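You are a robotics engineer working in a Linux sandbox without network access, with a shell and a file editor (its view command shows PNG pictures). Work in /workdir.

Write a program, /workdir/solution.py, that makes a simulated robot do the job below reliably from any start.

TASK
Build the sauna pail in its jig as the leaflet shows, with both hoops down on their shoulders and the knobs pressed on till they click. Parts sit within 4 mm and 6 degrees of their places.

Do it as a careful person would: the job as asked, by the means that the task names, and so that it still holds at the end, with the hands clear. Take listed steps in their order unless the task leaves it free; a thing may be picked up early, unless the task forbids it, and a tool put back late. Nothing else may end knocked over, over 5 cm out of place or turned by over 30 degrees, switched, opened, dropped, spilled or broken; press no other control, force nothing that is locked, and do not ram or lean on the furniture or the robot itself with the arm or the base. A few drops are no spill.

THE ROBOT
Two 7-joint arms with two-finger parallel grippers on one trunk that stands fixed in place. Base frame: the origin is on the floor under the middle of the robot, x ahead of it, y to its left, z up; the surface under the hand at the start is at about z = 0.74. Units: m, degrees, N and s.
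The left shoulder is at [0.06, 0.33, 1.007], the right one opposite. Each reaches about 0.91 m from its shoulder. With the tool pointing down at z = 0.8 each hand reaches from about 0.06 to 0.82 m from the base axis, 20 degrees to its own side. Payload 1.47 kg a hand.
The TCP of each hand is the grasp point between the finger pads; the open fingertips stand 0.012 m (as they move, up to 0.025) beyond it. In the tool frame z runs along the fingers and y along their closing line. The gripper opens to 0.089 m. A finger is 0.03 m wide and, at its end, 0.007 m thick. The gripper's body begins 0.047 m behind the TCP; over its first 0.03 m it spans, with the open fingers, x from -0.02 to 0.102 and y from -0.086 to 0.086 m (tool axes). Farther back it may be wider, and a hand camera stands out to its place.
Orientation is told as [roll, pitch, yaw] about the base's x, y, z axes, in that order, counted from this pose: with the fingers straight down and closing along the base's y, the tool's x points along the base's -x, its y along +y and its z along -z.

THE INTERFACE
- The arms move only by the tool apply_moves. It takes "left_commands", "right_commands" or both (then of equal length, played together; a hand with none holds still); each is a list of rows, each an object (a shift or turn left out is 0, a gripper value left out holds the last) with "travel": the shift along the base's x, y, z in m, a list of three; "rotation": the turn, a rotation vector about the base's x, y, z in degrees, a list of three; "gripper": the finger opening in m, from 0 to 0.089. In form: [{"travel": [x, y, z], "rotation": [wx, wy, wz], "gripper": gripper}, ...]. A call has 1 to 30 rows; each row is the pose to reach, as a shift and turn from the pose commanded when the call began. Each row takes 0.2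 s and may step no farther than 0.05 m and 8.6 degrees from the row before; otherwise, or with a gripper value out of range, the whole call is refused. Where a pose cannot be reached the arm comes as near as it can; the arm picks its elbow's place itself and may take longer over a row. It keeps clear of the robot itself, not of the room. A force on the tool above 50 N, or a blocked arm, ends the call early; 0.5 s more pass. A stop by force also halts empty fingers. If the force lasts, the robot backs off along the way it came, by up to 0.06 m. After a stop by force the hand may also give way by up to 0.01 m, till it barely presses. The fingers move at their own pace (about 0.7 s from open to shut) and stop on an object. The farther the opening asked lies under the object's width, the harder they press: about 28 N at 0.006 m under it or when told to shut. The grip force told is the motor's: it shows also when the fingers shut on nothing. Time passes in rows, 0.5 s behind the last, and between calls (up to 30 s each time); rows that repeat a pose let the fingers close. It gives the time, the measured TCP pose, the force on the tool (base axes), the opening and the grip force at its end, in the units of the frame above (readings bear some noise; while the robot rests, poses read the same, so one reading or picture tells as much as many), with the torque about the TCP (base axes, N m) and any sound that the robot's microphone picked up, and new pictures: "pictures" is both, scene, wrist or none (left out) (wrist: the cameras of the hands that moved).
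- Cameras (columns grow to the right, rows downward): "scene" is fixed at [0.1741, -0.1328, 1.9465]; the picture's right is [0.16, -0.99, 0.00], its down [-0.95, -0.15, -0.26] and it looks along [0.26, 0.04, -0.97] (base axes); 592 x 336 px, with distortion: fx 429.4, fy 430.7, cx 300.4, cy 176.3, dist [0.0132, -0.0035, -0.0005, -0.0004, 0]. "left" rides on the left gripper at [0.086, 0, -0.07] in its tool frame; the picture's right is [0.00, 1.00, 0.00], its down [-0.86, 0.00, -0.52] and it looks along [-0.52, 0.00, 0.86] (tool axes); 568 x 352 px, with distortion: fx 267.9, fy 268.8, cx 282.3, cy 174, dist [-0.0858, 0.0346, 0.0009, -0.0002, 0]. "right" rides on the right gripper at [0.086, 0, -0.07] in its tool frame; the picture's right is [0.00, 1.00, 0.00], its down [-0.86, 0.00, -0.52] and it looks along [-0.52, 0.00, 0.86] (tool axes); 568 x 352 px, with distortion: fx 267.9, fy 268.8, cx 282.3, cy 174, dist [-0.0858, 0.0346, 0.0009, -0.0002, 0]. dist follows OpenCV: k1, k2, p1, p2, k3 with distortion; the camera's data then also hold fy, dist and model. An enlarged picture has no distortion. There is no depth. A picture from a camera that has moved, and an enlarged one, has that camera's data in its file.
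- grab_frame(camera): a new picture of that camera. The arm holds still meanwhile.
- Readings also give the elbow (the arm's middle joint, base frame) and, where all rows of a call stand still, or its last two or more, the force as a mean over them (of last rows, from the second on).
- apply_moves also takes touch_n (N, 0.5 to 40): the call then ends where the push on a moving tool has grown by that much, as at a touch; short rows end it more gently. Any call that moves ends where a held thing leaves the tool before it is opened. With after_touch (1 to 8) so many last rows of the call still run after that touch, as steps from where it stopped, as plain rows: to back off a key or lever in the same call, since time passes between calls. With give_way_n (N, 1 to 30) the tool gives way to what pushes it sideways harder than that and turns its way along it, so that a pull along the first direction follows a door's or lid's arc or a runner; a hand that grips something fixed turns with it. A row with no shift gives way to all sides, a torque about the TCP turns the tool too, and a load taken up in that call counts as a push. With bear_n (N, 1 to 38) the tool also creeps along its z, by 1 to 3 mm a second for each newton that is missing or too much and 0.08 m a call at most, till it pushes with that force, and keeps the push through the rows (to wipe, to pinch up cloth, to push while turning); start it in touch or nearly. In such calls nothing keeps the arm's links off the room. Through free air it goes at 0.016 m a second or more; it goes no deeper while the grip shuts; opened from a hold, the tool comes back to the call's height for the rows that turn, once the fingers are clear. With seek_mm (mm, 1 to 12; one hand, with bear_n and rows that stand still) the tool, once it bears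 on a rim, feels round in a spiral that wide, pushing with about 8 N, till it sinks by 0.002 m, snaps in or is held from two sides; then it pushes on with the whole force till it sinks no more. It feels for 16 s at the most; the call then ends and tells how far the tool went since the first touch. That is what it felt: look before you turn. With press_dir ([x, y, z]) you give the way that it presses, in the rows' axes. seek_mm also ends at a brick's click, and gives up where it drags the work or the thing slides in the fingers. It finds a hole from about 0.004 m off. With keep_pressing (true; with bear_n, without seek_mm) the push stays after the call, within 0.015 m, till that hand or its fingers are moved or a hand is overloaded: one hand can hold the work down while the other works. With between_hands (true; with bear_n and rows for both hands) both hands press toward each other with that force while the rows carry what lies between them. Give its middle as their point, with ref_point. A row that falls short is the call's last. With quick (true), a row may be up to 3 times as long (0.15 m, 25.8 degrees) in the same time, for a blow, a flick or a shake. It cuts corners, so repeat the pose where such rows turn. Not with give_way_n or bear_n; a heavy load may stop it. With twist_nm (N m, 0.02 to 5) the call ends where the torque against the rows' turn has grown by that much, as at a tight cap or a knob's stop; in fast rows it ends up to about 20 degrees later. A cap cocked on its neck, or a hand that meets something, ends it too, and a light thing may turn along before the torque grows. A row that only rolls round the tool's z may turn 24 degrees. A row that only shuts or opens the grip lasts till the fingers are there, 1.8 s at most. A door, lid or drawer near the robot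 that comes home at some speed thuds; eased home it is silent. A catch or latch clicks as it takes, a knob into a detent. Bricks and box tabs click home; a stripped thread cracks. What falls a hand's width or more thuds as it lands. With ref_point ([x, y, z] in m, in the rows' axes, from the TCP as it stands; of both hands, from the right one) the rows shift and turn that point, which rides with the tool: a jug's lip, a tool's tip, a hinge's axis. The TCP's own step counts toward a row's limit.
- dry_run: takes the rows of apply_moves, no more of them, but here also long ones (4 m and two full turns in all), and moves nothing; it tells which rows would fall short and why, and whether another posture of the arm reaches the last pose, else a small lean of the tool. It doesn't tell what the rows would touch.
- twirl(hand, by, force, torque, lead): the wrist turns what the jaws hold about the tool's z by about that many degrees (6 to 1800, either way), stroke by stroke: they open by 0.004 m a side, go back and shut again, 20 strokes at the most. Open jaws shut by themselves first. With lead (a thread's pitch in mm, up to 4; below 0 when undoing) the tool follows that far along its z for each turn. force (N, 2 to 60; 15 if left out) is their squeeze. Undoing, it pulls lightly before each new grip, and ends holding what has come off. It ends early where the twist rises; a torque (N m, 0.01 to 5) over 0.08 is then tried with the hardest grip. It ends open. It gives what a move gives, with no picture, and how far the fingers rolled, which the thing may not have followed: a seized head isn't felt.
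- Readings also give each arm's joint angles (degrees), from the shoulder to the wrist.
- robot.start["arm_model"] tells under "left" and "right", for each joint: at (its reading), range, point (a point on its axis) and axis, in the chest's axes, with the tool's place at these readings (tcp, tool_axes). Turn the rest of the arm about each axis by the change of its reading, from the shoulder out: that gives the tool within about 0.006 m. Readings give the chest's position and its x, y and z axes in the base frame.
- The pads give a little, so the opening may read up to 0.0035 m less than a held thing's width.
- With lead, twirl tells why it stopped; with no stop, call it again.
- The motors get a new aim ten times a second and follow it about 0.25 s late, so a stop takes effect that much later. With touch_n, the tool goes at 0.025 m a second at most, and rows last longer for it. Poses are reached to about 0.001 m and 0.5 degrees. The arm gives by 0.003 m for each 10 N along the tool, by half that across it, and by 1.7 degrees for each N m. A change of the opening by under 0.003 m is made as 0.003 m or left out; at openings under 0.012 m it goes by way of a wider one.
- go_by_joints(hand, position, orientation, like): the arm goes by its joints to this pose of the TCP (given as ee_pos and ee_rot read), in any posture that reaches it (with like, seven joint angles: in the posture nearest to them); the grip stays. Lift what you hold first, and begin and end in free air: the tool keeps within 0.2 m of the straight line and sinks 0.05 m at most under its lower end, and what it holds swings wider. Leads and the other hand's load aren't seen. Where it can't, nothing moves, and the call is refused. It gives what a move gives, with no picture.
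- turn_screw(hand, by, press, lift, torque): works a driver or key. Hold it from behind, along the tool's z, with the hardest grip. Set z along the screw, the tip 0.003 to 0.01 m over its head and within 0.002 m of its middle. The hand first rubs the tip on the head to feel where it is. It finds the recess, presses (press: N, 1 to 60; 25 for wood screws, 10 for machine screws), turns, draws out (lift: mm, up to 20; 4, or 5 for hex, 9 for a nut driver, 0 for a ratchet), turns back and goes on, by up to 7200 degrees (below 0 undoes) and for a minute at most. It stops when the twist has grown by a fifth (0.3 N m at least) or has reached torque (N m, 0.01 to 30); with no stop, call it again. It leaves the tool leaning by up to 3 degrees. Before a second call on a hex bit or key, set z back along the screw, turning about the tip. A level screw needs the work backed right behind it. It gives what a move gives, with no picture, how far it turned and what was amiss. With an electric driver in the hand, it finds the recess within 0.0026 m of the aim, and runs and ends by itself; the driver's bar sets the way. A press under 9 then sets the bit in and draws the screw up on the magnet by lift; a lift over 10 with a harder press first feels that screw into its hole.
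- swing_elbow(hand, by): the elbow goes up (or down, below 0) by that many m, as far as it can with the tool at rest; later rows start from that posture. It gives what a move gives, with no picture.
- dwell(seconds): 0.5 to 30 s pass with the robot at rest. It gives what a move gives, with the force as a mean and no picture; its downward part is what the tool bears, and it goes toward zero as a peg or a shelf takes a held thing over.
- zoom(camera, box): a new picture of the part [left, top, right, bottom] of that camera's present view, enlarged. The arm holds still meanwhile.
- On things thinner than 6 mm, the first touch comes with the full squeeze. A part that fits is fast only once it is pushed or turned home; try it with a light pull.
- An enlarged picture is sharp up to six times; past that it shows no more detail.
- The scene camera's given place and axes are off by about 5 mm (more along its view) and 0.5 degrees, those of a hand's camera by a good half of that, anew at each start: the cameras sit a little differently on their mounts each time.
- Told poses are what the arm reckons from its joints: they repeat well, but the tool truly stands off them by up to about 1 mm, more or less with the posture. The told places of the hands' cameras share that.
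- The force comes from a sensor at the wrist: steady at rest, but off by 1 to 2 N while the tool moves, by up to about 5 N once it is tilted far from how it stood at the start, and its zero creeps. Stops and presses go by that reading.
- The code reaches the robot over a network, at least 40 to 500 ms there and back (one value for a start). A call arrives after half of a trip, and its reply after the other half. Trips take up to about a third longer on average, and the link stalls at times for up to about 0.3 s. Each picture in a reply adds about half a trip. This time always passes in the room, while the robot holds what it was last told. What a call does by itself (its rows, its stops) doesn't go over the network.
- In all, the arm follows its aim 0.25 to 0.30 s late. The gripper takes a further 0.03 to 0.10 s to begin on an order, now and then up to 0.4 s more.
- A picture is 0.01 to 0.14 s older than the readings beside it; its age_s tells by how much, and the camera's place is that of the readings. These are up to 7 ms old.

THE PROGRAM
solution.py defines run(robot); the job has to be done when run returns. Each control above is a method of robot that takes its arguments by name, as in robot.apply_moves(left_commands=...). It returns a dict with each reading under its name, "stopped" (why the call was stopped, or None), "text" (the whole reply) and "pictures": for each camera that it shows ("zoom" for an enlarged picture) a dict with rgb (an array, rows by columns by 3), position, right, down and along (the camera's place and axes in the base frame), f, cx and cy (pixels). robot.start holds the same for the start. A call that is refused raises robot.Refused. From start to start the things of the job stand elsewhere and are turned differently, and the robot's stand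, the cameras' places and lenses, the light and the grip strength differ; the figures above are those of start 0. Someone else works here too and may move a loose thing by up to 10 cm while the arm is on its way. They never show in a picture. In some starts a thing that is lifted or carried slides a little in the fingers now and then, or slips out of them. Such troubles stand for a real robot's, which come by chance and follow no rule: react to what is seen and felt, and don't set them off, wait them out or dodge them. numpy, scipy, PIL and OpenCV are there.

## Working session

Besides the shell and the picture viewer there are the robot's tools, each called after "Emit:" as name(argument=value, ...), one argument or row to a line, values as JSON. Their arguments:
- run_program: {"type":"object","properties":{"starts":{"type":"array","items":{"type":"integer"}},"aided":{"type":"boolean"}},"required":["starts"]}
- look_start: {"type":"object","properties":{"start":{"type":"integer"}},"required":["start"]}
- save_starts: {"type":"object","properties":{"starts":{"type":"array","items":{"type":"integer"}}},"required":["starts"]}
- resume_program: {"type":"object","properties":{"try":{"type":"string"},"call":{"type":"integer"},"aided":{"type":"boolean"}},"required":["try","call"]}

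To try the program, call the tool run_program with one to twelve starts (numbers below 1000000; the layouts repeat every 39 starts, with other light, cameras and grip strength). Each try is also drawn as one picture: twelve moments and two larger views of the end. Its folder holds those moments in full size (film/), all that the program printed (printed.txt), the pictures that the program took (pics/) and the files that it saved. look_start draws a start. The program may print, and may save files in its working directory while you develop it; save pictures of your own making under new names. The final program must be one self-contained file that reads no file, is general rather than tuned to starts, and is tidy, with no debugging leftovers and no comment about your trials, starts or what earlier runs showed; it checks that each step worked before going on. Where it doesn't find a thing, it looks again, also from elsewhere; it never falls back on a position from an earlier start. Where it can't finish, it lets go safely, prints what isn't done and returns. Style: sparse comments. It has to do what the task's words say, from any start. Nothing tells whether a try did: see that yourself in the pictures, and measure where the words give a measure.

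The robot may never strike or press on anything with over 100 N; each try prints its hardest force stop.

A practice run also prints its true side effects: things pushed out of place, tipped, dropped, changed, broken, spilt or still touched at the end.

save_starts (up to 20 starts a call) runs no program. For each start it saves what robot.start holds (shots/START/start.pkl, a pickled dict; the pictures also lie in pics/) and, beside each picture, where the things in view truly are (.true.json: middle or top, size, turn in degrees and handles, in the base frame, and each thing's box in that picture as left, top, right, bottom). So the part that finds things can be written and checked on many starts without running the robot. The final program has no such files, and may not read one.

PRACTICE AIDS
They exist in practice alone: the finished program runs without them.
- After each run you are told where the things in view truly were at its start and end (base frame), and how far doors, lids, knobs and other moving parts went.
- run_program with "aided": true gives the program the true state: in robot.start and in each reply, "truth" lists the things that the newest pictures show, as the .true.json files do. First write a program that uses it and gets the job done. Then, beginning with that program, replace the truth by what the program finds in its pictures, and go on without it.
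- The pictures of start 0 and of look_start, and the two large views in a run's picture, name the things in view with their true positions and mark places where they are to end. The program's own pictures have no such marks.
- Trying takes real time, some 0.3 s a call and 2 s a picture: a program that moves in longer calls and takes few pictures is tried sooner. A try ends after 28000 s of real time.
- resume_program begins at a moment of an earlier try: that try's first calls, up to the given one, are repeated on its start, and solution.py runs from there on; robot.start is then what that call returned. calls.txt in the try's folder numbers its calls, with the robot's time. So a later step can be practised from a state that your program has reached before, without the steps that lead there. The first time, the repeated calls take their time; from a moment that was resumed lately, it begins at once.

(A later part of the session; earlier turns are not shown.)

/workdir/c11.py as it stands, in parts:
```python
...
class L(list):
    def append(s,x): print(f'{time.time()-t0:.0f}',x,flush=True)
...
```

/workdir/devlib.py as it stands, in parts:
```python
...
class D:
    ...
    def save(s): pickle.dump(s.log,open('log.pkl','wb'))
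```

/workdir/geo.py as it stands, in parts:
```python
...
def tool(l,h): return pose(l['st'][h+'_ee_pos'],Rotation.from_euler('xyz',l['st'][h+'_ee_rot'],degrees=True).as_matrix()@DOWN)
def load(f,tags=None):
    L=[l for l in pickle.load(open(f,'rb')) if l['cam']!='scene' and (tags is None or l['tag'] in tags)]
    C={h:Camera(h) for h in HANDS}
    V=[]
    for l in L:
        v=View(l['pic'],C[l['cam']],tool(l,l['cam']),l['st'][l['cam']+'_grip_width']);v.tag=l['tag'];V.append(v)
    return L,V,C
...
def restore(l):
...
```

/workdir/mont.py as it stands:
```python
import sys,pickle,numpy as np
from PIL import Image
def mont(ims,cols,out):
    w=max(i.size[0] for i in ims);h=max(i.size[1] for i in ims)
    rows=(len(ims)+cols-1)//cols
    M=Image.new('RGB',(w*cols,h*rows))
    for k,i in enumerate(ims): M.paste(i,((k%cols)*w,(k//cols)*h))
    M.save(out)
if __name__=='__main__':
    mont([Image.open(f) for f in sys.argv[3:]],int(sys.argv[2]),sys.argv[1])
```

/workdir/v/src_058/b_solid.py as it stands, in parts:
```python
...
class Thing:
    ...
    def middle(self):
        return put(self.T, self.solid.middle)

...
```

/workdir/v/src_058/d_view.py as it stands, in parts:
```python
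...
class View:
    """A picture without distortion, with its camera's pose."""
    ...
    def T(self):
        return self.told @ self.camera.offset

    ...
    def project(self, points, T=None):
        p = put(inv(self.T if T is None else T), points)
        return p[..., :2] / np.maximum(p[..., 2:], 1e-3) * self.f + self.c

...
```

```bash
cd /workdir && cat src/i_hand.py src/h_look.py; cat x15.py x16.py dev.py
```

```text
# ---------------------------------------------------------------- handling parts

class Handler(Looker):
    """Picks parts up, measures how they sit in the fingers, and puts them down."""

    def enter(self, visit, lane):
        """Goes to the upper end of a lane; one that can't be got to is shunned from then on."""
        try:
            self.travel(visit.hand, lane[0][-1], lane[1])
        except Mishap:
            if not self.held or self.holding():
                self.scene.blocked.append(visit.tool)
            raise

    def holding(self):
        return self.held and self.origin.grasp.holds(self.rig.opening(self.origin.hand))

    def approach(self, visit):
        """Brings the open hand to just short of a visit's pose, with a look on the way and one there."""
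        _, back, top, _ = visit.empty[0]
        self.enter(visit, visit.empty)
        views = [self.glance(visit.hand)]
        self.rig.go(visit.hand, top, back, grip=max(visit.grasp.opening + 0.02, 0.035))
        return views + [self.glance(visit.hand)]

    def leave(self, visit):
        self.rig.go(visit.hand, *visit.empty[0][2:])

    def close_on(self, visit, *way):
        """Moves the fingers in round a part and shuts them."""
        rig, hand, tool = self.rig, visit.hand, way[-1]
        rig.arrive(hand, rig.arm[hand].eased(way[0] @ STAND_OFF), grip=visit.opening)
        rig.move(hand, *way, step=0.005, touch_n=5)
        if gap(rig.tool(hand), tool)[0] < 0.004:
            rig.arrive(hand, tool)
            rig.grip(hand, 0)
        print('  grip', rig.opening(hand), rig.force(hand), np.round(gap(rig.tool(hand), tool), 4))  # DEV
        if not visit.grasp.holds(rig.opening(hand)):
            self.scene.blocked.append(tool)
            self.withdraw(hand, visit.opening)
            raise Mishap('the fingers missed a part')

    def withdraw(self, hand, opening):
        self.rig.grip(hand, max(opening, 0.013))
        self.rig.move(hand, self.rig.arm[hand].eased(self.rig.tool(hand) @ STAND_OFF), step=0.01)

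    def aim(self, thing, visit):
        """Goes up to a loose part and gives the tool pose on it, or None if the plan doesn't stand a close look."""
        views, planned = self.approach(visit), thing.T
        self.scene.recheck(thing, views)
        tool = thing.T @ inv(planned) @ visit.tool
        print('  pick', round(thing.quality, 2), round(thing.cover, 2), np.round(gap(tool, visit.tool), 4))  # DEV
        self.note('pick', views[-1].stage(self.scene.things))  # DEV
        distance, angle = gap(tool, visit.tool)
        if thing.quality > 0.15 and thing.cover > 0.2 and distance < 0.005 and angle < 8:
            return tool
        self.leave(visit)
        if thing.quality < 0.2 or thing.cover < 0.2:
            raise Mishap(f'a {NAMES[thing.kind]} is not where it seemed to be')

    def pick(self, thing, visit, way_up):
        """Takes the part as planned, and tells whether it did."""
        rig, scene, hand, tool = self.rig, self.scene, visit.hand, self.aim(thing, visit)
        if tool is None:
            return False
        self.close_on(visit, shifted(tool, max(0, scene.table - lowest(tool, gripper(visit.grasp.width))) * UP))
        scene.loose.remove(thing)
        self.held, self.origin = Thing(thing.kind, inv(visit.grasp.T)), visit
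        rig.go(hand, rig.arm[hand].eased(shifted(tool, 0.03 * UP)), step=0.006)
        print('  way up', round(scene.inset(thing.middle), 3), (way_up[1] - visit.tool)[:3, 3].round(3))  # DEV
        rig.go(hand, *way_up)
        self.fault(hand)  # DEV
        return True

    def tool_for(self, T):
        """The tool pose that puts the held part at T, leaning where that is too high to reach."""
        return self.rig.arm[self.origin.hand].eased(T @ inv(self.held.T), T[:3, 3])

    def part_pose(self, hand):
        return self.rig.tool(hand) @ self.held.T

    def carry(self, visit, height):
        """Brings the held part to this height over its spot."""
        top, over = visit.loaded[0][2], self.tool_for(shifted(visit.spot, height * UP))
        self.enter(visit, visit.loaded)
        self.rig.go(visit.hand, *([top, over] if top[2, 3] > over[2, 3] + 0.01 else [over]))

    def inspect(self, hand, *points):
        """Measures how the part sits in the fingers, where it may have slid or turned; gives the view."""
        rig, held = self.rig, self.held
        rig.rest()
        view = rig.picture(hand, np.concatenate([put(self.part_pose(hand), held.solid.corners), *points]))
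        pads = view.tool @ pose(0.016 * UP)
        down = pads[:3, :3] @ unit(-pads[2, :3] * [1, 0, 1])

        def fitted(swing, slide):
            part = Thing(held.kind, shifted(pads @ pose(R=ry(swing)) @ inv(pads) @ view.tool @ held.T, slide * down))
            view.stage(self.scene.things + [part])
            part.quality = refine([part], [view], (2, 0.5, 2, 1, 3, 1), (3, 2, 1, 0.6), pads, most=200)
            return part.quality - 0.003 * abs(swing) - 0.03 * bool(slide), part

        T0 = held.T  # DEV
        for _ in range(3):
            guesses = [fitted(swing, slide) for slide in (0, 0.005, 0.01) for swing in (0, 8, -8)]
            if max(worth for worth, _ in guesses) < 0.36:
                guesses += [fitted(swing, slide) for slide in (0, 0.007) for swing in (15, -15, 22, -22)]
            part = max(guesses, key=lambda guess: guess[0])[1]
            if part.quality < 0.21:
                self.note('badly', view)  # DEV
                rig.move(hand, rig.arm[hand].eased(shifted(rig.tool(hand), 0.1 * UP)), step=0.01)     # it may hang low
                raise Mishap(f'the {NAMES[held.kind]} does not sit in the fingers as it should')
            swung, held.T = gap(view.tool @ held.T, part.T)[1], inv(view.tool) @ part.T
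            if swung < 2.5:
                break
        view.stage(self.scene.things + [part])
        d = inv(pads) @ part.T @ inv(view.tool @ T0) @ pads  # DEV
        print('  held', round(part.quality, 2), [g[1] for g in guesses].index(part), (d[:3, 3] / MM).round(1), rotvec(d[:3, :3]).round(1))  # DEV
        self.note('held', view)  # DEV
        return view

    def sight(self, view, targets, goal):
        """The goal, moved by as much as the things round it seem shifted from here."""
        copies = [Thing(thing.kind, thing.T) for thing in targets]
        view.stage([thing for thing in view.staged if thing not in targets] + copies)
        quality = refine(copies, [view], (1.5, 1.5, 0, 0, 0, 0.1), (2, 1, 0.6), goal, most=max(60, 600 // len(copies)))
        print('  target', round(quality, 2), ((inv(goal) @ copies[0].T @ inv(targets[0].T) @ goal)[:3, 3] / MM).round(1))  # DEV
        self.note('target', view)  # DEV
        return copies[0].T @ inv(targets[0].T) @ goal if quality > 0.15 else goal

    def lower(self, hand, T, touch=4, step=0.0015):
        """Moves the held part to T, or till it touches; tells how far above T it ends."""
        self.rig.move(hand, self.tool_for(T), step=step, touch_n=touch)
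        if not self.holding():
            raise Mishap(f'the {NAMES[self.held.kind]} slipped out')
        print('  lower', bool(self.rig.now['stopped']), ((inv(T) @ self.part_pose(hand))[:3, 3] / MM).round(1))  # DEV
        return self.part_pose(hand)[2, 3] - T[2, 3]

    def release(self, visit, T):
        thing, self.held = Thing(self.held.kind, T), None
        self.withdraw(visit.hand, visit.grasp.width + 0.008)
        return thing

    def set_down(self, visit):
        """Leaves the held part on whatever is at the spot. A stave only stays up if it is set down plumb."""
        self.carry(visit, 0.035)
        if self.held.kind in STAVES and tilt(visit.spot) < 3:
            self.inspect(visit.hand)
            self.rig.arrive(visit.hand, self.tool_for(shifted(visit.spot, 0.032 * UP)))
        self.lower(visit.hand, shifted(visit.spot, -0.006 * UP), touch=2.5)
        return self.release(visit, visit.rest)

    def let_go(self):
        """After a mishap: puts back what is still held, and takes the hands up."""
        rig = self.rig
        if self.holding():
            hand = self.origin.hand
            try:
                self.set_down(self.origin)
            except Mishap:
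                if self.holding():
                    drop = lowest(self.part_pose(hand), self.held.solid) - self.scene.table + 0.005
                    rig.move(hand, shifted(rig.tool(hand), -drop * UP), step=0.005, touch_n=3)
                    self.release(self.origin, None)
        self.held = None
        for hand in HANDS:
            self.rise(hand)

    def move_on(self, things, goals, shun=None, dearest=np.inf):
        """Takes one of these parts and gives the visit at a goal; None if it didn't get so far, False if it can't."""
        self.mark()  # DEV
        planner = Planner(self.rig.arm, self.scene, shun)
        choice = planner.choose(things, goals)
        if not choice or choice[0] > dearest:
            return False
        _, stops, thing, pick, place = choice
        print(thing.kind, 'stops', stops, pick.hand, thing.middle.round(3), 'tilt', round(tilt(thing.T)), 'tool', round(180 - tilt(pick.tool)), round(180 - tilt(place.tool)), 'w', round(pick.grasp.width / MM), round(pick.cost, 1), round(place.cost, 1), round(choice[0], 1), 'to', place.spot[:3, 3].round(3))  # DEV
        if self.pick(thing, pick, planner.way_up(pick, thing)):
            if not stops:
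                return place
            self.scene.loose.append(self.set_down(place))
            self.scene.loose[-1].quality = 0.4
            self.leave(place)

    def drag(self, things):
        """Slides one of these parts, under the fingertips, out of a tight spot; tells whether there was a way."""
        rig, planner = self.rig, Planner(self.rig.arm, self.scene)
        for thing in things:
            plan = planner.drag(thing)
            if plan:
                visit, tools = plan
                print('drag', thing.kind, visit.hand, (tools[-1] - tools[0])[:2, 3].round(3))  # DEV
                hand, tool = visit.hand, self.aim(thing, visit)
                if tool is not None:
                    rig.grip(hand, 0)
                    rig.move(hand, shifted(tool, 0.005 * UP), shifted(tool, -0.008 * UP), step=0.004, touch_n=3)
                    start = rig.tool(hand)
                    rig.move(hand, *[shifted(start, (T - tools[0])[:3, 3]) for T in tools[1:]],
                             step=0.004, bear_n=5, press_dir=[0, 0, -1])
                    thing.T = shifted(thing.T, (rig.tool(hand) - start)[:3, 3] * [1, 1, 0])
                    rig.move(hand, rig.arm[hand].eased(shifted(rig.tool(hand), 0.06 * UP)), step=0.01)
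                    rig.grip(hand, 0.06)
                    self.scene.follow(thing, [rig.picture(hand)])
                return True
        return False

    def make_room(self, things, goals):
        """Frees one of these parts, or moves a part that is in its way; tells whether something could be done."""
        if self.drag(things):
            return True
        for thing in things:
            others = Planner(self.rig.arm, self.scene).in_the_way(thing, goals)
            print('in the way of', thing.kind, [(t.kind, t.middle.round(2).tolist()) for t in others])  # DEV
            if others and (self.move_on(others, [], thing) is None or self.drag(others)):
                return True
        return False

    def rescue(self):
        """Sees to a fallen stave that the growing pail would shut in; tells whether it did."""
        scene = self.scene
        fallen = [thing for thing in scene.loose if thing.kind in STAVES and tilt(thing.T) > 20]
        ring = [Thing('short' if k % 7 else 'tall', scene.slot(k)) for k in range(14)]
        later = Planner(self.rig.arm, scene.variant(fallen + [t for t in scene.loose if t.kind not in STAVES], ring))
        for thing in fallen:
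            if thing.later_cost is None:
                choice = later.choose([thing], [])
                thing.later_cost = choice[3].cost if choice else np.inf
        awkward, lost = ([thing for thing in fallen if thing.later_cost >= cost] for cost in (2, np.inf))
        if awkward and self.move_on(awkward, [], dearest=20) is None:
            return True
        return bool(lost) and (self.move_on(lost, []) is None or self.make_room(lost, []))

    def fetch(self, kind, goals):
        """Gets a part of this kind into a hand that can fit it, and gives that hand's visit at a goal.

        What lies across the jig goes first.
        """
        scene = self.scene
        for _ in range(30):
            things, aims = [thing for thing in scene.loose if thing.kind == kind], goals
            across = scene.across_jig()
            if not things:
                raise Mishap(f'no {NAMES[kind]} is in sight')
            if across:
                things, aims = across, goals if len(across) == 1 and across[0] in things else []
            elif self.rescue():
                continue
            place = self.move_on(things, aims)
            if place:
                return place
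            if place is False and not self.make_room(things, aims):
                break
        raise Mishap(f'no way was found to bring a {NAMES[kind]} to the jig')


# ---------------------------------------------------------------- getting about and looking round

# Eye and target of the left camera, from the jig; the right one takes their mirror images.
SURVEY = (((-0.30, 0.10, 0.38), (-0.05, 0.12)), ((-0.26, 0.45, 0.38), (-0.03, 0.38)), ((-0.08, 0.66, 0.38), (0, 0.36)),
          ((0.18, 0.48, 0.40), (0, 0.33)), ((-0.03, 0.30, 0.44), (0, 0.30)), ((0.19, 0.14, 0.40), (0, 0.14)),
          ((0.02, 0.00, 0.40), (0.12, 0.15)), ((-0.14, -0.06, 0.38), (-0.06, 0.20)))
SIDE = {'left': 1, 'right': -1}


class Looker:
    """Moves the arms through the free air above the table and keeps the scene up to date."""

    def __init__(self, robot):
        self.rig, self.scene = Rig(robot), Scene()
        self.parked, self.views = set(), []
        self.held = self.origin = None

    def rise(self, hand):
        """Takes the hand from wherever it is up to the free air."""
        rig = self.rig
        tool = rig.tool(hand)
        drop = tool[2, 3] - put(tool, self.outline(hand))[:, 2].min()
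        if tool[2, 3] - drop < CEILING - 0.01:
            lane = Planner(rig.arm, self.scene).lane(hand, [tool], rig.joints(hand), self.outline(hand))
            rig.move(hand, *(lane[0][1:] if lane else [pose([*tool[:2, 3], CEILING + drop], tool[:3, :3])]))

    def outline(self, hand):
        """The corners of the gripper and of what it holds, in the tool's frame."""
        corners = gripper(self.rig.opening(hand)).corners
        return np.r_[corners, put(self.held.T, self.held.solid.corners)] if self.held else corners

    def travel(self, hand, T, q, detours=3):
        for other in HANDS:
            if other != hand and other not in self.parked:
                self.park(other)
        self.rise(hand)
        self.swing(hand, T, q, detours)

    def swing(self, hand, T, q, detours=3):
        """By the joints to a pose in the free air, by way of higher ones where the hand would dip."""
        rig, arm = self.rig, self.rig.arm[hand]
        self.parked.discard(hand)
        postures = np.linspace(rig.joints(hand), q, 21)
        path = arm.forward(postures)[0]
        dips = CEILING - (path[:, 2, :3] @ self.outline(hand).T).min(1) - path[:, 2, 3]
        i = 3 + dips[3:-3].argmax()
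        if dips[i] <= 0.035 or not detours:
            clock, stopped, i = rig.now['clock'], rig.swing(hand, T, q), 10
            if not stopped:
                return
            if rig.now['clock'] > clock or not detours:
                raise Mishap(stopped)
        lane = Planner(rig.arm, self.scene).lane(hand, [path[i]], postures[i], self.outline(hand))
        if lane:
            self.swing(hand, lane[0][-1], lane[1], detours - 1)
        self.swing(hand, T, q, detours - 1 if lane else 0)

    def park(self, hand):
        T = pose([0.25, 0.6 * SIDE[hand], 1.15], rz(-40 * SIDE[hand]) @ DOWN)
        self.rise(hand)
        self.swing(hand, T, self.rig.arm[hand].postures(T)[0][0])
        self.parked.add(hand)

    def look(self, hand, eye, target):
        """Brings the hand's camera near the eye point, aimed at the target; tells whether it got there."""
        arm = self.rig.arm[hand]
        inward = unit((arm.point[0] - eye) * [1, 1, 0])
        ways = itertools.product((0, 0.04, 0.08, 0.12, 0.16, -0.04, -0.08, -0.12),
                                 (0, 20, -20, 45, -45, 80, -80, 120, -120, 180))
        tools = np.array([aimed(eye + pull * inward, target, roll)
                          for pull, roll in sorted(ways, key=lambda way: 1500 * abs(way[0]) + abs(way[1]))])
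        for T, q, ok in zip(tools, *arm.postures(tools)):
            corners = put(T, gripper(0.089).corners)
            apart = flat_distance(corners, arm.point[0]).min()
            if ok and arm.slack(q) > 10 and corners[:, 2].min() > CEILING - 0.009 and apart > 0.14:
                try:
                    self.travel(hand, T, q)
                except Mishap:
                    continue
                self.rig.rest()
                return True
        return False

    def find_jig(self):
        views = []
        for hand, eye, target in (('left', (0.33, 0, 1.25), (0.5, -0.07)), ('left', (0.5, 0.12, 1.22), (0.5, -0.07)),
                                  ('left', (0.4, 0.3, 1.25), (0.5, 0.25)), ('right', (0.4, -0.3, 1.25), (0.5, -0.3)),
                                  ('right', (0.55, -0.1, 1.2), (0.65, 0))):
            if self.look(hand, np.array(eye), (*target, TABLE)):
                views.append(self.rig.picture(hand))
            if len(views) > 1 and self.scene.find_jig(views):
                return
        raise Mishap('the jig was not found')

    def survey(self, turned, more=False):
        """Pictures from all round, afresh or in addition to the last ones. The first also set the cameras right."""
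        rig, scene = self.rig, self.scene
        first, centre = scene.outline is None, scene.jig[:3, 3]
        ring = centre + np.r_[circle(105, 0), circle(105, 32)] * MM
        self.views, close = self.views if more else [], []
        for hand in sorted(HANDS, key=lambda hand: hand in self.parked):
            mirror = np.array([1, SIDE[hand], 1])
            if rig.opening(hand) < 0.08:
                self.rise(hand)
                rig.grip(hand, 0.089)
            for k, (eye, target) in enumerate(SURVEY):
                target = np.array([*target, 0])
                if self.look(hand, centre + mirror * (target + rz(turned) @ (eye - target)), centre + mirror * target):
                    self.views.append(rig.picture(hand))
                    if first and k in (0, 5):
                        close.append(rig.picture(hand, ring))
            for angle in (-130, -40, 50, 140) if first else ():
                if self.look(hand, centre + mirror * (rz(angle) @ [0.13, 0, 0.365]), centre + 0.03 * UP):
                    close.append(rig.picture(hand, ring))
        scene.loose, cameras = [], list(rig.cameras.values())
        del scene.fixtures[3:]
        if first:
            scene.fit_jig(close, (6, 4, 3), cameras, 0)
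            scene.find_table(self.views)
        scene.find_racks(self.views)
        if first:
            scene.find_heading(close)
            scene.fit_jig(close + self.views, (3, 2, 1.5), cameras)
            for rack in scene.fixtures[3:]:
                refine([rack], scene.stage(self.views), (3, 3, 0, 0, 0, 2), (2, 1.5))
            scene.fit_jig(close + self.views, (1.5, 1), cameras)
        scene.find_leaflet(self.views)
        scene.measure_built(self.views, close=False)
        scene.find_parts(self.views)

    def glance(self, hand):
        """A wide picture; a mishap if it shows that things have moved."""
        self.rig.rest()
        view = self.rig.picture(hand)
        change = self.scene.changed(view)
        if change:
            raise Mishap(change)
        return view
# collects the pairs of close views of loose knobs
from geo import *
import re
cases=[]
for d in sorted(glob.glob('runs/*/log0.pkl')):
    r=d.split('/')[1]
    if int(r[:3])<22: continue
    try: L=[l for f in sorted(glob.glob(f'runs/{r}/log*.pkl')) for l in pickle.load(open(f,'rb'))]
    except Exception as e: continue
    for a,b in zip(L,L[1:]):
        st=b.get('state')
        if not st or not a.get('state') or st['held'] or 'dist' not in b['pic'] or b['pic']['position'][2]>0.94 or a['cam']!=b['cam'] or b['n']-a['n']!=3: continue
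        tip=put(tool(b,b['cam']),np.array([0,0,0.065]))
        ks=[(np.linalg.norm(put(T,SOLIDS[k].middle)-tip),i) for i,(k,T,q,c) in enumerate(st['loose']) if k=='knob']
        if ks and min(ks)[0]<0.03:
            for l in (a,b):
                if l['pic']['rgb'].ndim<3: l['pic']['rgb']=cv2.imdecode(l['pic']['rgb'],1)
            cases.append((f"{r}@{b['n']}",a,b,min(ks)[1]))
st=pickle.load(open('runs/060_start393/marks.pkl','rb'))['marks'][85]
mount=np.mean(st['cams']['right']['mounts'][:40],0)
def entry(n,where):
    p=json.load(open(f'runs/059_start393/pics/{n:03d}_right.json'));p['rgb']=np.array(Image.open(f'runs/059_start393/pics/{n:03d}_right.png').convert('RGB'))
    T=pose(p['position'],Rotation.from_matrix(np.array([p['right'],p['down'],p['along']]).T).as_matrix())@inv(mount)
    return dict(cam='right',pic=p,state={**st,'loose':[('knob',pose(where),0.5,0.5)]},st={'right_ee_pos':T[:3,3],'right_ee_rot':Rotation.from_matrix(T[:3,:3]@DOWN).as_euler('xyz',degrees=True),'right_grip_width':0.056})
ns=sorted(int(os.path.basename(f).split('_')[0]) for f in glob.glob('runs/059_start393/pics/*_right.json'))
for n in (860,927,934,1000,1007,1015,1023,1082,1216,1350):
    b=entry(n,[0,0,0]);tip=put(tool(b,'right'),np.array([0,0,0.062]));w=[*tip[:2],0.74]
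    cases.append((f'393@{n}',entry(ns[ns.index(n)-1],w),entry(n,w),0))
pickle.dump(cases,open('/tmp/knobs.pkl','wb'));print(len(cases))
from geo import *
from PIL import ImageDraw
import io,contextlib
cases=pickle.load(open('/tmp/knobs.pkl','rb'))
ims=[];t0=time.time()
for name,a,b,i in cases:
    try: S,v,_=restore(b)
    except Exception as e: continue
    v0=View(a['pic'],v.camera,tool(a,a['cam']),a['st'][a['cam']+'_grip_width'])
    k=S.loose[i];m=k.middle
    k.T=pose([*m[:2],lowest(k.T,k.solid)])
    with contextlib.redirect_stdout(io.StringIO()) as o: S.recheck(k,[v0,v])
    u=v.project(k.middle);im=np.array(draw(v.stage(S.things),[k],2))
    c=((u+0.5)*2).astype(int)
    im=Image.fromarray(np.clip(im*1.6,0,255).astype(np.uint8)).crop((c[0]-70,c[1]-70,c[0]+70,c[1]+70)).rotate(180)
    d=ImageDraw.Draw(im);d.text((1,1),name.replace('_start','_'),fill=(255,255,0));d.text((1,126),f'{tilt(k.T):.0f} q{k.quality:.2f} '+o.getvalue().strip()[5:],fill=(255,0,0) if tilt(k.T)>5 else (0,0,255))
    ims.append(im)
W=12
out=Image.new('RGB',(140*W,140*((len(ims)+W-1)//W)))
for j,im in enumerate(ims): out.paste(im,(j%W*140,j//W*140))
out.save('/tmp/s.png');print(len(ims),time.time()-t0)


import pickle,traceback,time
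np.set_printoptions(suppress=True,legacy='1.25')
def _draw(view,k=1.5):
    im=cv2.resize(view.rgb,None,fx=k,fy=k,interpolation=cv2.INTER_CUBIC)
    for t in view.staged:
        i,o=visible_edges(t,view,500)
        if len(i)==0: continue
        uv=(view.project(put(t.T,t.solid.edge[i]))+0.5)*k-0.5
        for p,q in zip(uv,o): cv2.circle(im,(int(p[0]*16),int(p[1]*16)),13,(0,255,0) if q else (0,120,255),-1,cv2.LINE_AA,4)
    return im
_N=[0];_LOG=[];_CALLS=[0]
def _note(self,tag,view):
    _N[0]+=1;cv2.imwrite(f'n{_N[0]:03d}_{tag}.jpg',_draw(view)[...,::-1])
Looker.note=_note
def _state(b):
    S=b.scene;f=lambda ts:[(t.kind,t.T,t.quality,t.cover) for t in ts]
    return dict(fixtures=f(S.fixtures),built=f(S.built),loose=f(S.loose),outline=S.outline,seated=[t.seated for t in S.built],parked=set(b.parked),held=b.held and f([b.held]),
                cams={h:dict(c.__dict__,mounts=list(c.mounts[:40]),swatches=list(c.swatches)) for h,c in b.rig.cameras.items()})
class _Spy:
    def __init__(s,r): s.r=r;s.start=r.start;s.Refused=r.Refused;s.n=0;s.texts=[];s.truth=None
    def __getattr__(s,k):
        def f(**a):
            s.n+=1;o=getattr(s.r,k)(**a);s.texts.append((s.n,k,{x:y for x,y in a.items()},o['text']));s.truth=o.get('truth') or s.truth;return o
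        return f
RESUME=None;FAULT={}
def _fault(self,hand):
    k=self.held.kind;v=FAULT.get(k)
    if v and v.pop(0):
        self.rig.grip(hand,self.rig.opening(hand)+0.012);raise Mishap('injected drop of '+k)
Looker.fault=_fault
_KIND={'short pale stave':'short','tall brown stave':'tall','wide copper hoop':'wide','narrow copper hoop':'narrow','pail handle bar':'bar','handle knob':'knob'}
def _restore(b,st):
    def f(ts):
        out=[]
        for k,T,q,c in ts: t=Thing(k,T);t.quality,t.cover=q,c;out.append(t)
        return out
    S=b.scene;S.fixtures,S.built,S.loose,S.outline=f(st['fixtures']),f(st['built']),f(st['loose']),st['outline']
    for t,x in zip(S.built,st.get('seated',[True]*19)): t.seated=x
    b.parked=set(st['parked']);b.held=f(st['held'])[0] if st['held'] else None
    for h,c in b.rig.cameras.items(): c.__dict__.update(st['cams'][h])
    b.__dict__.update(st.get('extra',{}))
def run(robot):
    spy=_Spy(robot)
    if RESUME:
        D=pickle.load(open(f'/workdir/runs/{RESUME[0]}/marks.pkl','rb'));spy.start={**D['start'],**robot.start};spy.n=RESUME[1]
    b=Builder(spy);rig=b.rig;ov=rig.view;marks={}
    if RESUME: _restore(b,D['marks'][RESUME[1]])
    def view(name,picture):
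        _LOG.append(dict(cam=name,truth=spy.truth,pic={**picture,'rgb':cv2.imencode('.jpg',picture['rgb'],[cv2.IMWRITE_JPEG_QUALITY,95,cv2.IMWRITE_JPEG_SAMPLING_FACTOR,cv2.IMWRITE_JPEG_SAMPLING_FACTOR_444])[1]},n=spy.n,st={k:v for k,v in rig.now.items() if k not in('pictures','truth','text')},tag='',state=_state(b) if b.scene.outline is not None else None))
        return ov(name,picture)
    def mark(what=''):
        marks[spy.n]=_state(b);print(f'@{spy.n}',what,end=' ')
    rig.view=view;b.mark=mark
    import io,sys
    out=io.StringIO()
    try:
        with contextlib.redirect_stdout(out): MAIN(b)
    except Exception:
        print(traceback.format_exc()[-500:]);print(spy.texts[-1][3][:500])
    if spy.truth: spy.grab_frame(camera='scene');_LOG.append(dict(cam='scene',truth=spy.truth))
    open('dev.txt','w').write(out.getvalue())
    import re
    ls=[re.sub(r'^.*?Looking again: ','',l)[:45] for l in out.getvalue().splitlines() if 'Looking again' in l]
    print([(l,len(list(g))) for l,g in itertools.groupby(ls)][:8]);print(out.getvalue().splitlines()[-1][-150:])
    import resource;print('clock',rig.now['clock'],'cpu',round(time.process_time()),'MB',resource.getrusage(0).ru_maxrss//1024)
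    [pickle.dump(_LOG[i:i+250],open(f'log{i//250}.pkl','wb')) for i in range(0,len(_LOG),250)];pickle.dump(dict(start={k:v for k,v in spy.start.items() if k!='pictures'},marks=marks,texts=spy.texts),open('marks.pkl','wb'))
def MAIN(b):
    try: b.build()
    finally: b.finish()
```

```bash
cd /workdir && cat src/c_parts.py; cat src/d_view.py
```

```text
# ---------------------------------------------------------------- the kit, in mm

APOTHEM = 68.7      # pail's axis to a stave's inner face, at its foot
PITCH = 360 / 14
LEAN = 1.6          # degrees by which the inner face leans inward
GROOVE_FLOOR = 10.0
RIM_RADIUS = 100.8
RACK_FLOOR, RACK_SIDE = 10.0, 28.0
NECK_TOP, TALL_HEIGHT = 175.0, 199.0
PEG_X = 0.7
SHOULDER = {'wide': 31.3, 'narrow': 95.2}
HOOP_RADIUS = {'wide': 84.85, 'narrow': 79.35}
HOOP_HEIGHT, BAR_HEIGHT, KNOB_HEIGHT = 17.0, 14.0, 18.0
RACK_SLOTS = 46.33 * np.arange(-3, 4)
LYING = ry(-88.4), ry(93.5), ry(90) @ rz(102.9), ry(90) @ rz(-102.9)       # a stave on its face, back or edges


def stave_pieces():
    """The origin is the middle of the inner face's lower edge; x points out of the pail."""
    def ring(z, thickness, chamfer=0.0):
        inner = APOTHEM - z * np.tan(np.radians(LEAN)) + chamfer
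        outer, half = APOTHEM + thickness - chamfer, np.pi / 14
        y = inner * np.tan(half) - 0.2 - chamfer
        arc = np.linspace(-1, 1, 5) * (half - (0.2 + chamfer) / outer)
        return [(inner - APOTHEM, y, z), (inner - APOTHEM, -y, z)] + \
               [(outer * np.cos(a) - APOTHEM, outer * np.sin(a), z) for a in arc]
    return [[ring(0.4, 17.1), ring(30, 16.2)], [ring(30, 13.65), ring(48.5, 13.65)],
            [ring(48.5, 13.65), ring(95, 10.95)], [ring(95, 8.45), ring(113.5, 8.45)],
            [ring(113.5, 8.45), ring(124.6, 6.8, 0.2)]]


def rack_pieces():
    x = np.r_[RACK_SLOTS[0] - 19.8, np.c_[RACK_SLOTS - 9.6, RACK_SLOTS + 9.6].ravel(), RACK_SLOTS[-1] + 19.8]
    blocks = [box(a, b, -RACK_SIDE, RACK_SIDE, RACK_FLOOR, 26.6) for a, b in x.reshape(-1, 2)]
    return [box(x[0], x[-1], -RACK_SIDE, RACK_SIDE, 0, RACK_FLOOR)] + blocks


SOLIDS = {
    'short': Solid(stave_pieces(), PALE, sheen=PINE),
    'tall': Solid(stave_pieces() + [[oblong(-2.4, 4.8, -13.6, 13.6, 124.6), oblong(-4.2, 5.6, -11, 11, NECK_TOP)],
                                    [circle(4, NECK_TOP, 12, PEG_X), circle(3.9, TALL_HEIGHT - 0.4, 12, PEG_X)]], RED),
    'wide': Solid(tube(83.75, 86.0, 0, HOOP_HEIGHT, 40), RED, 5, COPPER),
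    'narrow': Solid(tube(78.25, 80.5, 0, HOOP_HEIGHT, 40), RED, 5, COPPER),
    'bar': Solid([box(-83, 83, -11, 11, 0, BAR_HEIGHT)], RED),
    'knob': Solid([[circle(11, 0), circle(11, 15)], [circle(11, 15), circle(5, KNOB_HEIGHT)]], DARK, 2.5),
    'base': Solid([[circle(70, 20, 14), circle(70, 31.6, 14)]], PALE),
    'rim': Solid(tube(86.6, RIM_RADIUS, 0, 27.7, 28), BROWN, 5),
    'floor': Solid([[circle(87, 0, 28), circle(87, GROOVE_FLOOR, 28)], box(-120, 120, -11, 11, 0, 5)], BROWN, 8),
    'rack': Solid(rack_pieces(), BROWN, 5),
    'leaflet': Solid([[oblong(0, 4, -214, 214, 0), oblong(150, 154, -214, 214, 265)]], PAPER, 9),
}
SOLIDS['neck'] = Solid([piece / MM for piece in SOLIDS['tall'].pieces[5:]], RED, 2)
JIG = ('base', 'rim', 'floor')
NAMES = {'short': 'short stave', 'tall': 'tall stave', 'wide': 'wide hoop', 'narrow': 'narrow hoop',
         'bar': 'handle bar', 'knob': 'knob'}


def fingertip(opening):
    """How far the fingertips stand beyond the TCP; they swing on links of 55 mm."""
    return np.sqrt(0.055 ** 2 - (opening / 2 - 0.009) ** 2) - 0.030


@functools.cache
def gripper_solid(width):
    half, tip = width / 2, fingertip(width * MM) / MM
    swing = np.arcsin((half - 9) / 55) + np.radians(30)
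    y, z = 35 + 59 * np.sin(swing), -100 + 59 * np.cos(swing)
    knuckle = [(half, tip - 48), (10, -100), (45, -100), (y + 3, z - 3), (y, z + 3), (half + 18, tip - 46)]
    finger = [box(-15.5, 15.5, half, half + 7, tip - 48, tip), box(-10, 10, half, half + 13, tip - 50, tip - 10),
              [[(x, y, z) for y, z in knuckle] for x in (-17, 17)]]
    body = [[oblong(-38, 38, -50, 50, -150), oblong(-23, 26, -53, 53, -46)], box(-58, -30, -15, 15, -122, -85),
            box(68, 110, -14, 14, -104, -66), [oblong(25, 45, -6, 6, -135), oblong(75, 95, -6, 6, -90)],
            [circle(48, -290, 8), circle(48, -150, 8)]]
    return Solid(finger + [np.array(piece) * [-1, -1, 1] for piece in finger] + body, DARK, 25)


def gripper(opening):
    return gripper_solid(2 * round(opening / (2 * MM)))


# ---------------------------------------------------------------- pictures

class Camera:
    """What is learnt about a camera: how it truly sits against its told place, and where that is on the tool."""

    def __init__(self, name):
        self.name, self.offset, self.mounts, self.swatches = name, np.eye(4), [], []
        self.f = self.c = self.dist = self.size = None

    @property
    def mount(self):
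        mean = np.mean(self.mounts[:40], 0)
        return pose(mean[:3, 3], Rotation.from_matrix(mean[:3, :3]).as_matrix())

    @property
    def felt(self):
        """The tint of the table's felt, the bluest thing on it."""
        swatches = np.concatenate(self.swatches)
        blue = swatches[:, 1] - swatches[:, 0]
        return np.median(swatches[blue > np.percentile(blue, 62)], 0)

    def raw_pixels(self, tool, points):
        p = put(inv(tool @ self.mount @ self.offset), points)
        xy = np.clip(p[:, :2] / np.maximum(p[:, 2:], 0.02), -1.3, 1.3)
        r2 = (xy * xy).sum(1, keepdims=True)
        return xy * (1 + self.dist[0] * r2 + self.dist[1] * r2 * r2) * self.f + self.c


class View:
    """A picture without distortion, with its camera's pose."""

    def __init__(self, picture, camera, tool, opening):
        self.camera = camera
        self.f = np.array([picture['f'], picture.get('fy', picture['f'])])
        self.c = np.array([picture['cx'], picture['cy']])
        self.rgb = np.ascontiguousarray(picture['rgb'])
        self.size = np.array(self.rgb.shape[1::-1])
        if 'dist' in picture:
            camera.f, camera.c, camera.dist, camera.size = self.f, self.c, np.array(picture['dist'], float), self.size
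            K = np.array([[self.f[0], 0, self.c[0]], [0, self.f[1], self.c[1]], [0, 0, 1]])
            self.rgb = cv2.undistort(self.rgb, K, camera.dist)
        axes = np.array([picture['right'], picture['down'], picture['along']], float).T
        self.told = pose(picture['position'], Rotation.from_matrix(axes).as_matrix())
        camera.mounts.append(inv(tool) @ self.told)
        self.tone = np.sqrt(cv2.GaussianBlur(self.rgb.astype(np.float32), (0, 0), 0.7) + 12)
        self.blind = np.zeros(self.rgb.shape[:2], np.uint8)
        for piece in gripper(opening).pieces[:6]:
            uv = self.project(put(self.tool, piece.reshape(-1, 3)), self.told)
            cv2.fillConvexPoly(self.blind, cv2.convexHull(np.clip(uv, -9999, 9999).astype(np.int32)), 1)
        self.blind = cv2.dilate(self.blind, np.ones((3, 3)), iterations=int(self.f[0] / 130)) > 0
        if 'dist' in picture and len(camera.swatches) < 10:
            v, u, _, seen = self.pixels(grid((0.3, 0.75), (-0.55, 0.55), TABLE, 0.01).reshape(-1, 3))
            camera.swatches.append(tints(self.rgb[v[seen], u[seen]]))
        self.patches, self.staged = {}, []
        self.label = self.depth = self.gains = None

    def odds(self):
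        return colour_odds(cv2.GaussianBlur(self.rgb.astype(np.float32), (0, 0), 0.6), self.camera.felt)

    def felt(self):
        return (self.odds[FELT] > 128) & (self.rgb.max(-1) < 245)

    @property
    def T(self):
        return self.told @ self.camera.offset

    @property
    def tool(self):
        return self.told @ inv(self.camera.mount)

    def local(self, points):
        return put(inv(self.T), points)

    def project(self, points, T=None):
        p = put(inv(self.T if T is None else T), points)
        return p[..., :2] / np.maximum(p[..., 2:], 1e-3) * self.f + self.c

    def inside(self, uv, border=2):
        return ((uv >= border) & (uv <= self.size - 1 - border)).all(-1)

    def pixels(self, points):
        """Row, column and depth of the points, and which of them are in sight."""
        p = self.local(points)
        uv = p[:, :2] / np.maximum(p[:, 2:], 1e-3) * self.f + self.c
        u, v = np.clip(np.rint(uv), 0, self.size - 1).astype(int).T
        return v, u, p[:, 2], self.inside(uv) & ~self.blind[v, u]

    def rays(self, low, high):
        """The rays, at depth one, through a window of pixels."""
        x, y = (((np.arange(low[i], high[i]) - self.c[i]) / self.f[i]).astype(np.float32) for i in (0, 1))
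        return x[None, :], y[:, None]

    def patch(self, thing):
        """The window that a thing covers, and its depth there."""
        key = thing.kind, thing.T.tobytes(), self.camera.offset.tobytes()
        if key not in self.patches:
            T = inv(self.T) @ thing.T
            windows = []
            for piece, planes in zip(thing.solid.pieces, thing.solid.planes):
                p = put(T, piece.reshape(-1, 3))
                uv = p[:, :2] / np.maximum(p[:, 2:], 0.01) * self.f + self.c
                low, high = np.maximum(uv.min(0), 0).astype(int), np.minimum(uv.max(0) + 2, self.size).astype(int)
                if (high > low).all():
                    windows.append((low, high, (planes @ inv(T)).astype(np.float32)))
            first = np.min([w[0] for w in windows] or [(0, 0)], 0)
            last = np.max([w[1] for w in windows] or [(0, 0)], 0)
            depth = np.full((last - first)[::-1], np.inf, np.float32)
            for low, high, planes in windows:
                x, y = self.rays(low, high)
                a, b, c, d = planes.T[:, :, None, None]
                rate = a * x + b * y + c
                cut = -d / np.where(rate == 0, np.float32(1e-12), rate)
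                enter, leave = np.where(rate < 0, cut, 0).max(0), np.where(rate >= 0, cut, np.inf).min(0)
                part = depth[window(low - first, high - first)]
                np.minimum(part, np.where(enter < leave, enter, np.inf), out=part)
            if len(self.patches) > 80:
                self.patches.clear()
            self.patches[key] = window(first, last), depth
        return self.patches[key]

    def stage(self, things):
        """Works out which of these things each pixel should show, and at what depth."""
        self.staged = list(things)
        self.label = np.full(self.blind.shape, -1, np.int8)
        self.depth = np.full(self.blind.shape, np.inf, np.float32)
        for index, thing in enumerate(self.staged):
            where, depth = self.patch(thing)
            self.label[where][depth < self.depth[where]] = index
            np.minimum(self.depth[where], depth, out=self.depth[where])
        return self

    def area(self, thing):
        """The pixels that lie well within a staged thing."""
        return (cv2.erode(np.uint8(self.label == self.staged.index(thing)), None) > 0) & ~self.blind

    def gain(self, thing):
        """The evidence for a thing that isn't staged, summed over the area that it would show; and that area."""
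        where, depth = self.patch(thing)
        seen = (depth < self.depth[where]) & ~self.blind[where]
        alike = np.array([other.solid.colour == thing.solid.colour for other in self.staged] + [False])
        gains, behind = self.gains[thing.solid.colour][where][seen], alike[self.label[where][seen]]
        area = (depth[seen] / self.f[0]) ** 2
        return np.where(behind, np.minimum(gains, 0), gains) @ area, area[~behind].sum()

    def shows(self, thing, points, slack=3 * MM):
        """Which of a thing's points no other staged thing hides."""
        v, u, depth, seen = self.pixels(points)
        own = self.staged.index(thing) if thing in self.staged else -2
        return seen & ((self.label[v, u] == own) | (self.depth[v, u] > depth - slack))


def grid(xs, ys, z, step):
    x, y = np.meshgrid(np.arange(*xs, step), np.arange(*ys, step), indexing='ij')
    return np.stack([x, y, np.full_like(x, z)], -1)


def window(low, high):
    return slice(low[1], high[1]), slice(low[0], high[0])


def sample(image, uv):
    uv = uv.astype(np.float32)
    return cv2.remap(image, uv[..., 0], uv[..., 1], cv2.INTER_LINEAR, borderMode=cv2.BORDER_REPLICATE)


def thinned(index, most):
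    return index[np.linspace(0, len(index) - 1, min(len(index), most)).astype(int)]


def visible_edges(thing, view, most=120):
    """Indices of the edge points in sight, and which of them lie on the outline."""
    solid = thing.solid
    eye = put(inv(thing.T), view.T[:3, 3])
    sight = unit(eye - solid.edge)
    a, b = (solid.n1 * sight).sum(1), (solid.n2 * sight).sum(1)
    outline = a * b <= 0
    index = np.flatnonzero(outline | (solid.sharp & (a > 0.15) & (b > 0.15)))
    index = thinned(index[view.shows(thing, put(thing.T, solid.edge[index]))], 2 * most)
    lifted = solid.edge[index] + 0.4 * MM * unit(solid.n1[index] + solid.n2[index])
    index = thinned(index[~solid.hides(eye, lifted)], most)
    return index, outline[index]


def match_edges(thing, view, index, outline, reach):
    """For each edge point the likeliest edge in the picture within reach (m): its pixel, normal and merit."""
    solid, R = thing.solid, thing.T[:3, :3]
    points = put(thing.T, solid.edge[index])
    uv = view.project(points)
    along = unit(view.project(points + MM * solid.tangent[index] @ R.T) - uv)
    normal = along[:, ::-1] * [1, -1]
    out = view.project(points + MM * (solid.n1[index] + solid.n2[index]) @ R.T) - uv
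    normal *= np.where((normal * out).sum(1) < 0, -1, 1)[:, None]
    span = float(np.clip(reach * view.f[0] / np.median(view.local(points)[:, 2]), 1.6, 30))
    steps = np.arange(-np.ceil(span) - 3, np.ceil(span) + 3.1, 0.5)
    line = uv[:, None] + steps[:, None] * normal[:, None]
    tone = sum(sample(view.tone, line + s * along[:, None]) for s in (-1.2, 0, 1.2)) / 3
    slope = np.linalg.norm(tone[:, 2:] - tone[:, :-2], axis=2)
    before, here, after = slope[:, :-2], slope[:, 1:-1], slope[:, 2:]
    steps, line = steps[2:-2], line[:, 2:-2]
    merit = here ** 2 / (here ** 2 + 0.45 ** 2) * ((here >= before) & (here > after)) * view.inside(line)
    within, beyond = (sample(view.odds[solid.sheen], line + s * normal[:, None]) / 255 for s in (-1.8, 2.5))
    merit *= (0.15 + 0.85 * within) * np.where(outline[:, None], 1 - 0.45 * beyond, 0.3 + 0.4 * beyond)
    best = (merit * np.exp(-0.5 * (steps / (0.7 * span)) ** 2) * (np.abs(steps) <= span + 0.5)).argmax(1)
    pick = np.arange(len(index)), best
    bend = np.minimum(before[pick] - 2 * here[pick] + after[pick], -1e-6)
    offset = steps[best] + np.clip(0.25 * (before[pick] - after[pick]) / bend, -0.25, 0.25)
    return uv + offset[:, None] * normal, normal, merit[pick] * (best > 0)


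def nudge(x):
    return pose(x[:3], turn(np.degrees(x[3:])))


def refine(things, views, leeway, reaches=(4, 2, 1), frame=None, cameras=(), most=120):
    """Moves the things as one until their edges meet the pictures', and tells how well they do.

    The leeway is how far they may well be off along (mm) and about (degrees) the frame's axes.
    The cameras named have their offsets fitted too.
    """
    frame = pose(things[0].middle) if frame is None else frame
    starts, offsets = [inv(frame) @ thing.T for thing in things], [camera.offset for camera in cameras]
    leeway = np.r_[leeway, np.tile([4, 4, 4, 0.5, 0.5, 0.5], len(cameras))]
    stiffness = (np.maximum(leeway, 1e-3) * np.tile([MM] * 3 + [np.pi / 180] * 3, 1 + len(cameras))) ** -2.0
    x, quality = np.zeros(len(leeway)), 0.0
    for reach in reaches:
        matches = []
        for view, thing in itertools.product(views, things):
            index, outline = visible_edges(thing, view, most)
            if len(index) >= 6:
                matches.append((view, thing, index, *match_edges(thing, view, index, outline, reach * MM)))
        for _ in range(3 * bool(matches)):
            H, g, merits = np.diag(stiffness), -stiffness * x, []
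            for view, thing, index, uv, normal, merit in matches:
                points = put(thing.T, thing.solid.edge[index])
                p = view.local(points)
                scale = view.f[0] / p[:, 2]
                miss = ((p[:, :2] / p[:, 2:] * view.f + view.c - uv) * normal).sum(1) / scale
                slope = np.c_[normal, -(normal * p[:, :2]).sum(1) / p[:, 2]]
                lever = (points - frame[:3, 3]) @ frame[:3, :3] - x[:3]
                push = slope @ view.T[:3, :3].T @ frame[:3, :3]
                J = np.zeros((len(p), len(x)))
                J[:, :6] = np.c_[push, np.cross(lever, push)]
                if view.camera in cameras:
                    k = 6 + 6 * cameras.index(view.camera)
                    J[:, k:k + 6] = -np.c_[slope, np.cross(p, slope)]
                noise = np.hypot(0.4 / scale, 0.25 * MM)
                weight = merit / (1 + (miss / np.maximum(noise, 0.35 * reach * MM)) ** 2) / noise ** 2 * 0.3
                H, g = H + (J.T * weight) @ J, g - J.T @ (weight * miss)
                merits.append(merit * np.exp(-0.5 * (miss / (1.5 * noise)) ** 2))
            x, quality = x + np.linalg.solve(H, g), np.concatenate(merits).mean()
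            for thing, start in zip(things, starts):
                thing.T = frame @ nudge(x[:6]) @ start
            for k, (camera, offset) in enumerate(zip(cameras, offsets)):
                camera.offset = offset @ nudge(x[6 + 6 * k:12 + 6 * k])
    return quality
```

```bash
cd /workdir && cat geo.py | head -80; ls /tmp/knobs.pkl; cat runs/059_start393/printed.txt | tail -20; sed -n 815,875p runs/059_start393/calls.txt | cut -c1-150
```

```text
import glob,pickle,json,time,sys,os
for f in sorted(glob.glob('/workdir/src/*.py')): exec(compile(open(f).read(),f,'exec'))
from PIL import Image
from mont import mont
def draw(view,things,k=2,box=None):
    im=cv2.resize(view.rgb,None,fx=k,fy=k,interpolation=cv2.INTER_CUBIC)
    if view.label is None: view.stage(things)
    for t in things:
        i,o=visible_edges(t,view,1500)
        if len(i)==0: continue
        uv=(view.project(put(t.T,t.solid.edge[i]))+0.5)*k-0.5
        for p,q in zip(uv,o): cv2.circle(im,(int(p[0]*16),int(p[1]*16)),int(5*k+3),(0,255,0) if q else (0,120,255),-1,cv2.LINE_AA,4)
    return Image.fromarray(im)
def tool(l,h): return pose(l['st'][h+'_ee_pos'],Rotation.from_euler('xyz',l['st'][h+'_ee_rot'],degrees=True).as_matrix()@DOWN)
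def load(f,tags=None):
    L=[l for l in pickle.load(open(f,'rb')) if l['cam']!='scene' and (tags is None or l['tag'] in tags)]
    C={h:Camera(h) for h in HANDS}
    V=[]
    for l in L:
        v=View(l['pic'],C[l['cam']],tool(l,l['cam']),l['st'][l['cam']+'_grip_width']);v.tag=l['tag'];V.append(v)
    return L,V,C
def truth(s):
    T={}
    for c in ('scene','left','right'):
        for t in json.load(open(f'/workdir/shots/{s%39}/pics/000_{c}.true.json'))['things']: T[(t['name'],tuple(t['centre']))]=t
    return list(T.values())
KIND={'short pale stave':'short','tall brown stave':'tall','wide copper hoop':'wide','narrow copper hoop':'narrow','pail handle bar':'bar','handle knob':'knob'}
def tthing(t):
    k=KIND[t['name']];S=SOLIDS[k]
    return Thing(k,pose([*t['centre'][:2],0.74],rz(t['yaw']))@pose([-S.middle[0],0,0]))
def restore(l):
    st=l['state'];S=Scene();C={h:Camera(h) for h in HANDS}
    def f(ts):
        out=[]
        for k,T,q,c in ts: t=Thing(k,T);t.quality,t.cover=q,c;out.append(t)
        return out
    S.fixtures,S.built,S.loose,S.outline=f(st['fixtures']),f(st['built']),f(st['loose']),st['outline']
    for h,c in C.items(): c.__dict__.update(st['cams'][h]);c.mounts=list(c.mounts);c.swatches=list(c.swatches)
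    v=View(l['pic'],C[l['cam']],tool(l,l['cam']),l['st'][l['cam']+'_grip_width'])
    return S,v,(f(st['held'])[0] if st['held'] else None)
def log(r):
    L=[l for f in sorted(glob.glob(f'/workdir/runs/{r}/log*.pkl')) for l in pickle.load(open(f,'rb'))]
    for l in L:
        if 'pic' in l and l['pic']['rgb'].ndim<3: l['pic']['rgb']=cv2.imdecode(l['pic']['rgb'],1)
    return L
/tmp/knobs.pkl
Looking again: a wide hoop is gone.
Looking again: stopped in row 18 (right hand): the held thing left the tool; the commanded pose is now the measured one.
Looking again: the fingers missed a part.
Looking again: no way was found to bring a knob to the jig.
Looking again: a knob would not go on its peg.
Looking again: a knob would not go on its peg.
Looking again: a knob would not go on its peg.
Not in place: knob.
815 1374.9 s dwell
816 1375.0 s grab_frame
817 1377.3 s go_by_joints
818 1378.4 s dwell
819 1378.5 s grab_frame
820 1380.9 s go_by_joints
821 1382.0 s dwell
822 1382.1 s grab_frame
823 1386.5 s go_by_joints
824 1387.6 s dwell
825 1387.7 s grab_frame
826 1391.6 s go_by_joints
827 1392.7 s dwell
828 1392.7 s grab_frame
829 1396.1 s go_by_joints
830 1397.2 s dwell
831 1397.2 s grab_frame
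832 1399.1 s go_by_joints
833 1400.2 s dwell
834 1400.3 s grab_frame
835 1401.8 s apply_moves
836 1405.6 s go_by_joints
837 1411.0 s go_by_joints
838 1412.1 s dwell
839 1412.2 s grab_frame
840 1418.0 s go_by_joints
841 1419.0 s dwell
842 1419.1 s grab_frame
843 1421.2 s go_by_joints
844 1422.3 s dwell
845 1422.4 s grab_frame
846 1424.8 s go_by_joints
847 1425.9 s dwell
848 1426.0 s grab_frame
849 1430.5 s go_by_joints
850 1431.5 s dwell
851 1431.6 s grab_frame
852 1435.5 s go_by_joints
853 1436.5 s dwell
854 1436.6 s grab_frame
855 1440.0 s go_by_joints
856 1441.1 s dwell
857 1441.2 s grab_frame
858 1443.0 s go_by_joints
859 1444.1 s dwell
860 1444.2 s grab_frame
861 1459.6 s go_by_joints
862 1464.5 s go_by_joints
863 1465.6 s dwell
864 1465.7 s grab_frame
865 1468.0 s apply_moves
866 1469.1 s dwell
867 1469.2 s grab_frame
868 1471.9 s apply_moves
869 1481.8 s go_by_joints
870 1482.9 s dwell
871 1483.0 s grab_frame
872 1485.4 s apply_moves
873 1486.5 s dwell
874 1486.6 s grab_frame
875 1488.1 s apply_moves
```

```bash
cd /workdir && cat > x17.py <<'EOF'
from geo import *
cases=[c for c in pickle.load(open('/tmp/knobs.pkl','rb')) if c[0].startswith('393')]
pickle.dump(cases,open('/tmp/knobs393.pkl','wb'))
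ims=[]
for name,a,b,i in cases:
    try: S,v,_=restore(b)
    except Exception as e: print(name,e); continue
    v0=View(a['pic'],v.camera,tool(a,a['cam']),a['st'][a['cam']+'_grip_width'])
    k=S.loose[i]
    print(name,k.middle.round(3),v0.T[:3,3].round(3),v.T[:3,3].round(3))
    for w in (v0,v):
        u=w.project(k.middle).astype(int)
        im=Image.fromarray(np.clip(w.rgb*1.8,0,255).astype(np.uint8)).crop((u[0]-35,u[1]-35,u[0]+35,u[1]+35)).resize((210,210),Image.BICUBIC).rotate(180)
        ims.append(im)
out=Image.new('RGB',(210*6,210*((len(ims)+5)//6)))
for j,im in enumerate(ims): out.paste(im,(j%6*210,j//6*210))
out.save('/tmp/s.png')
EOF
python x17.py
```

```text
393@860 [ 0.245 -0.401  0.749] [ 0.366 -0.445  1.052] [ 0.366 -0.445  0.839]
393@927 [ 0.629 -0.278  0.749] [ 0.58  -0.211  1.088] [ 0.58  -0.211  0.882]
393@934 [ 0.623 -0.271  0.749] [ 0.604 -0.246  1.132] [ 0.605 -0.248  0.909]
393@1000 [ 0.632 -0.284  0.749] [ 0.631 -0.306  1.133] [ 0.644 -0.306  0.909]
393@1007 [ 0.627 -0.28   0.749] [ 0.564 -0.225  1.089] [ 0.563 -0.226  0.88 ]
393@1015 [ 0.617 -0.286  0.749] [ 0.549 -0.329  1.127] [ 0.549 -0.329  0.892]
393@1023 [ 0.617 -0.272  0.749] [ 0.547 -0.236  1.127] [ 0.546 -0.235  0.893]
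393@1082 [ 0.631 -0.275  0.749] [ 0.612 -0.323  1.11 ] [ 0.613 -0.322  0.907]
393@1216 [ 0.631 -0.275  0.749] [ 0.593 -0.288  1.12 ] [ 0.593 -0.288  0.907]
393@1350 [ 0.634 -0.274  0.749] [ 0.618 -0.327  1.11 ] [ 0.62  -0.326  0.906]
```

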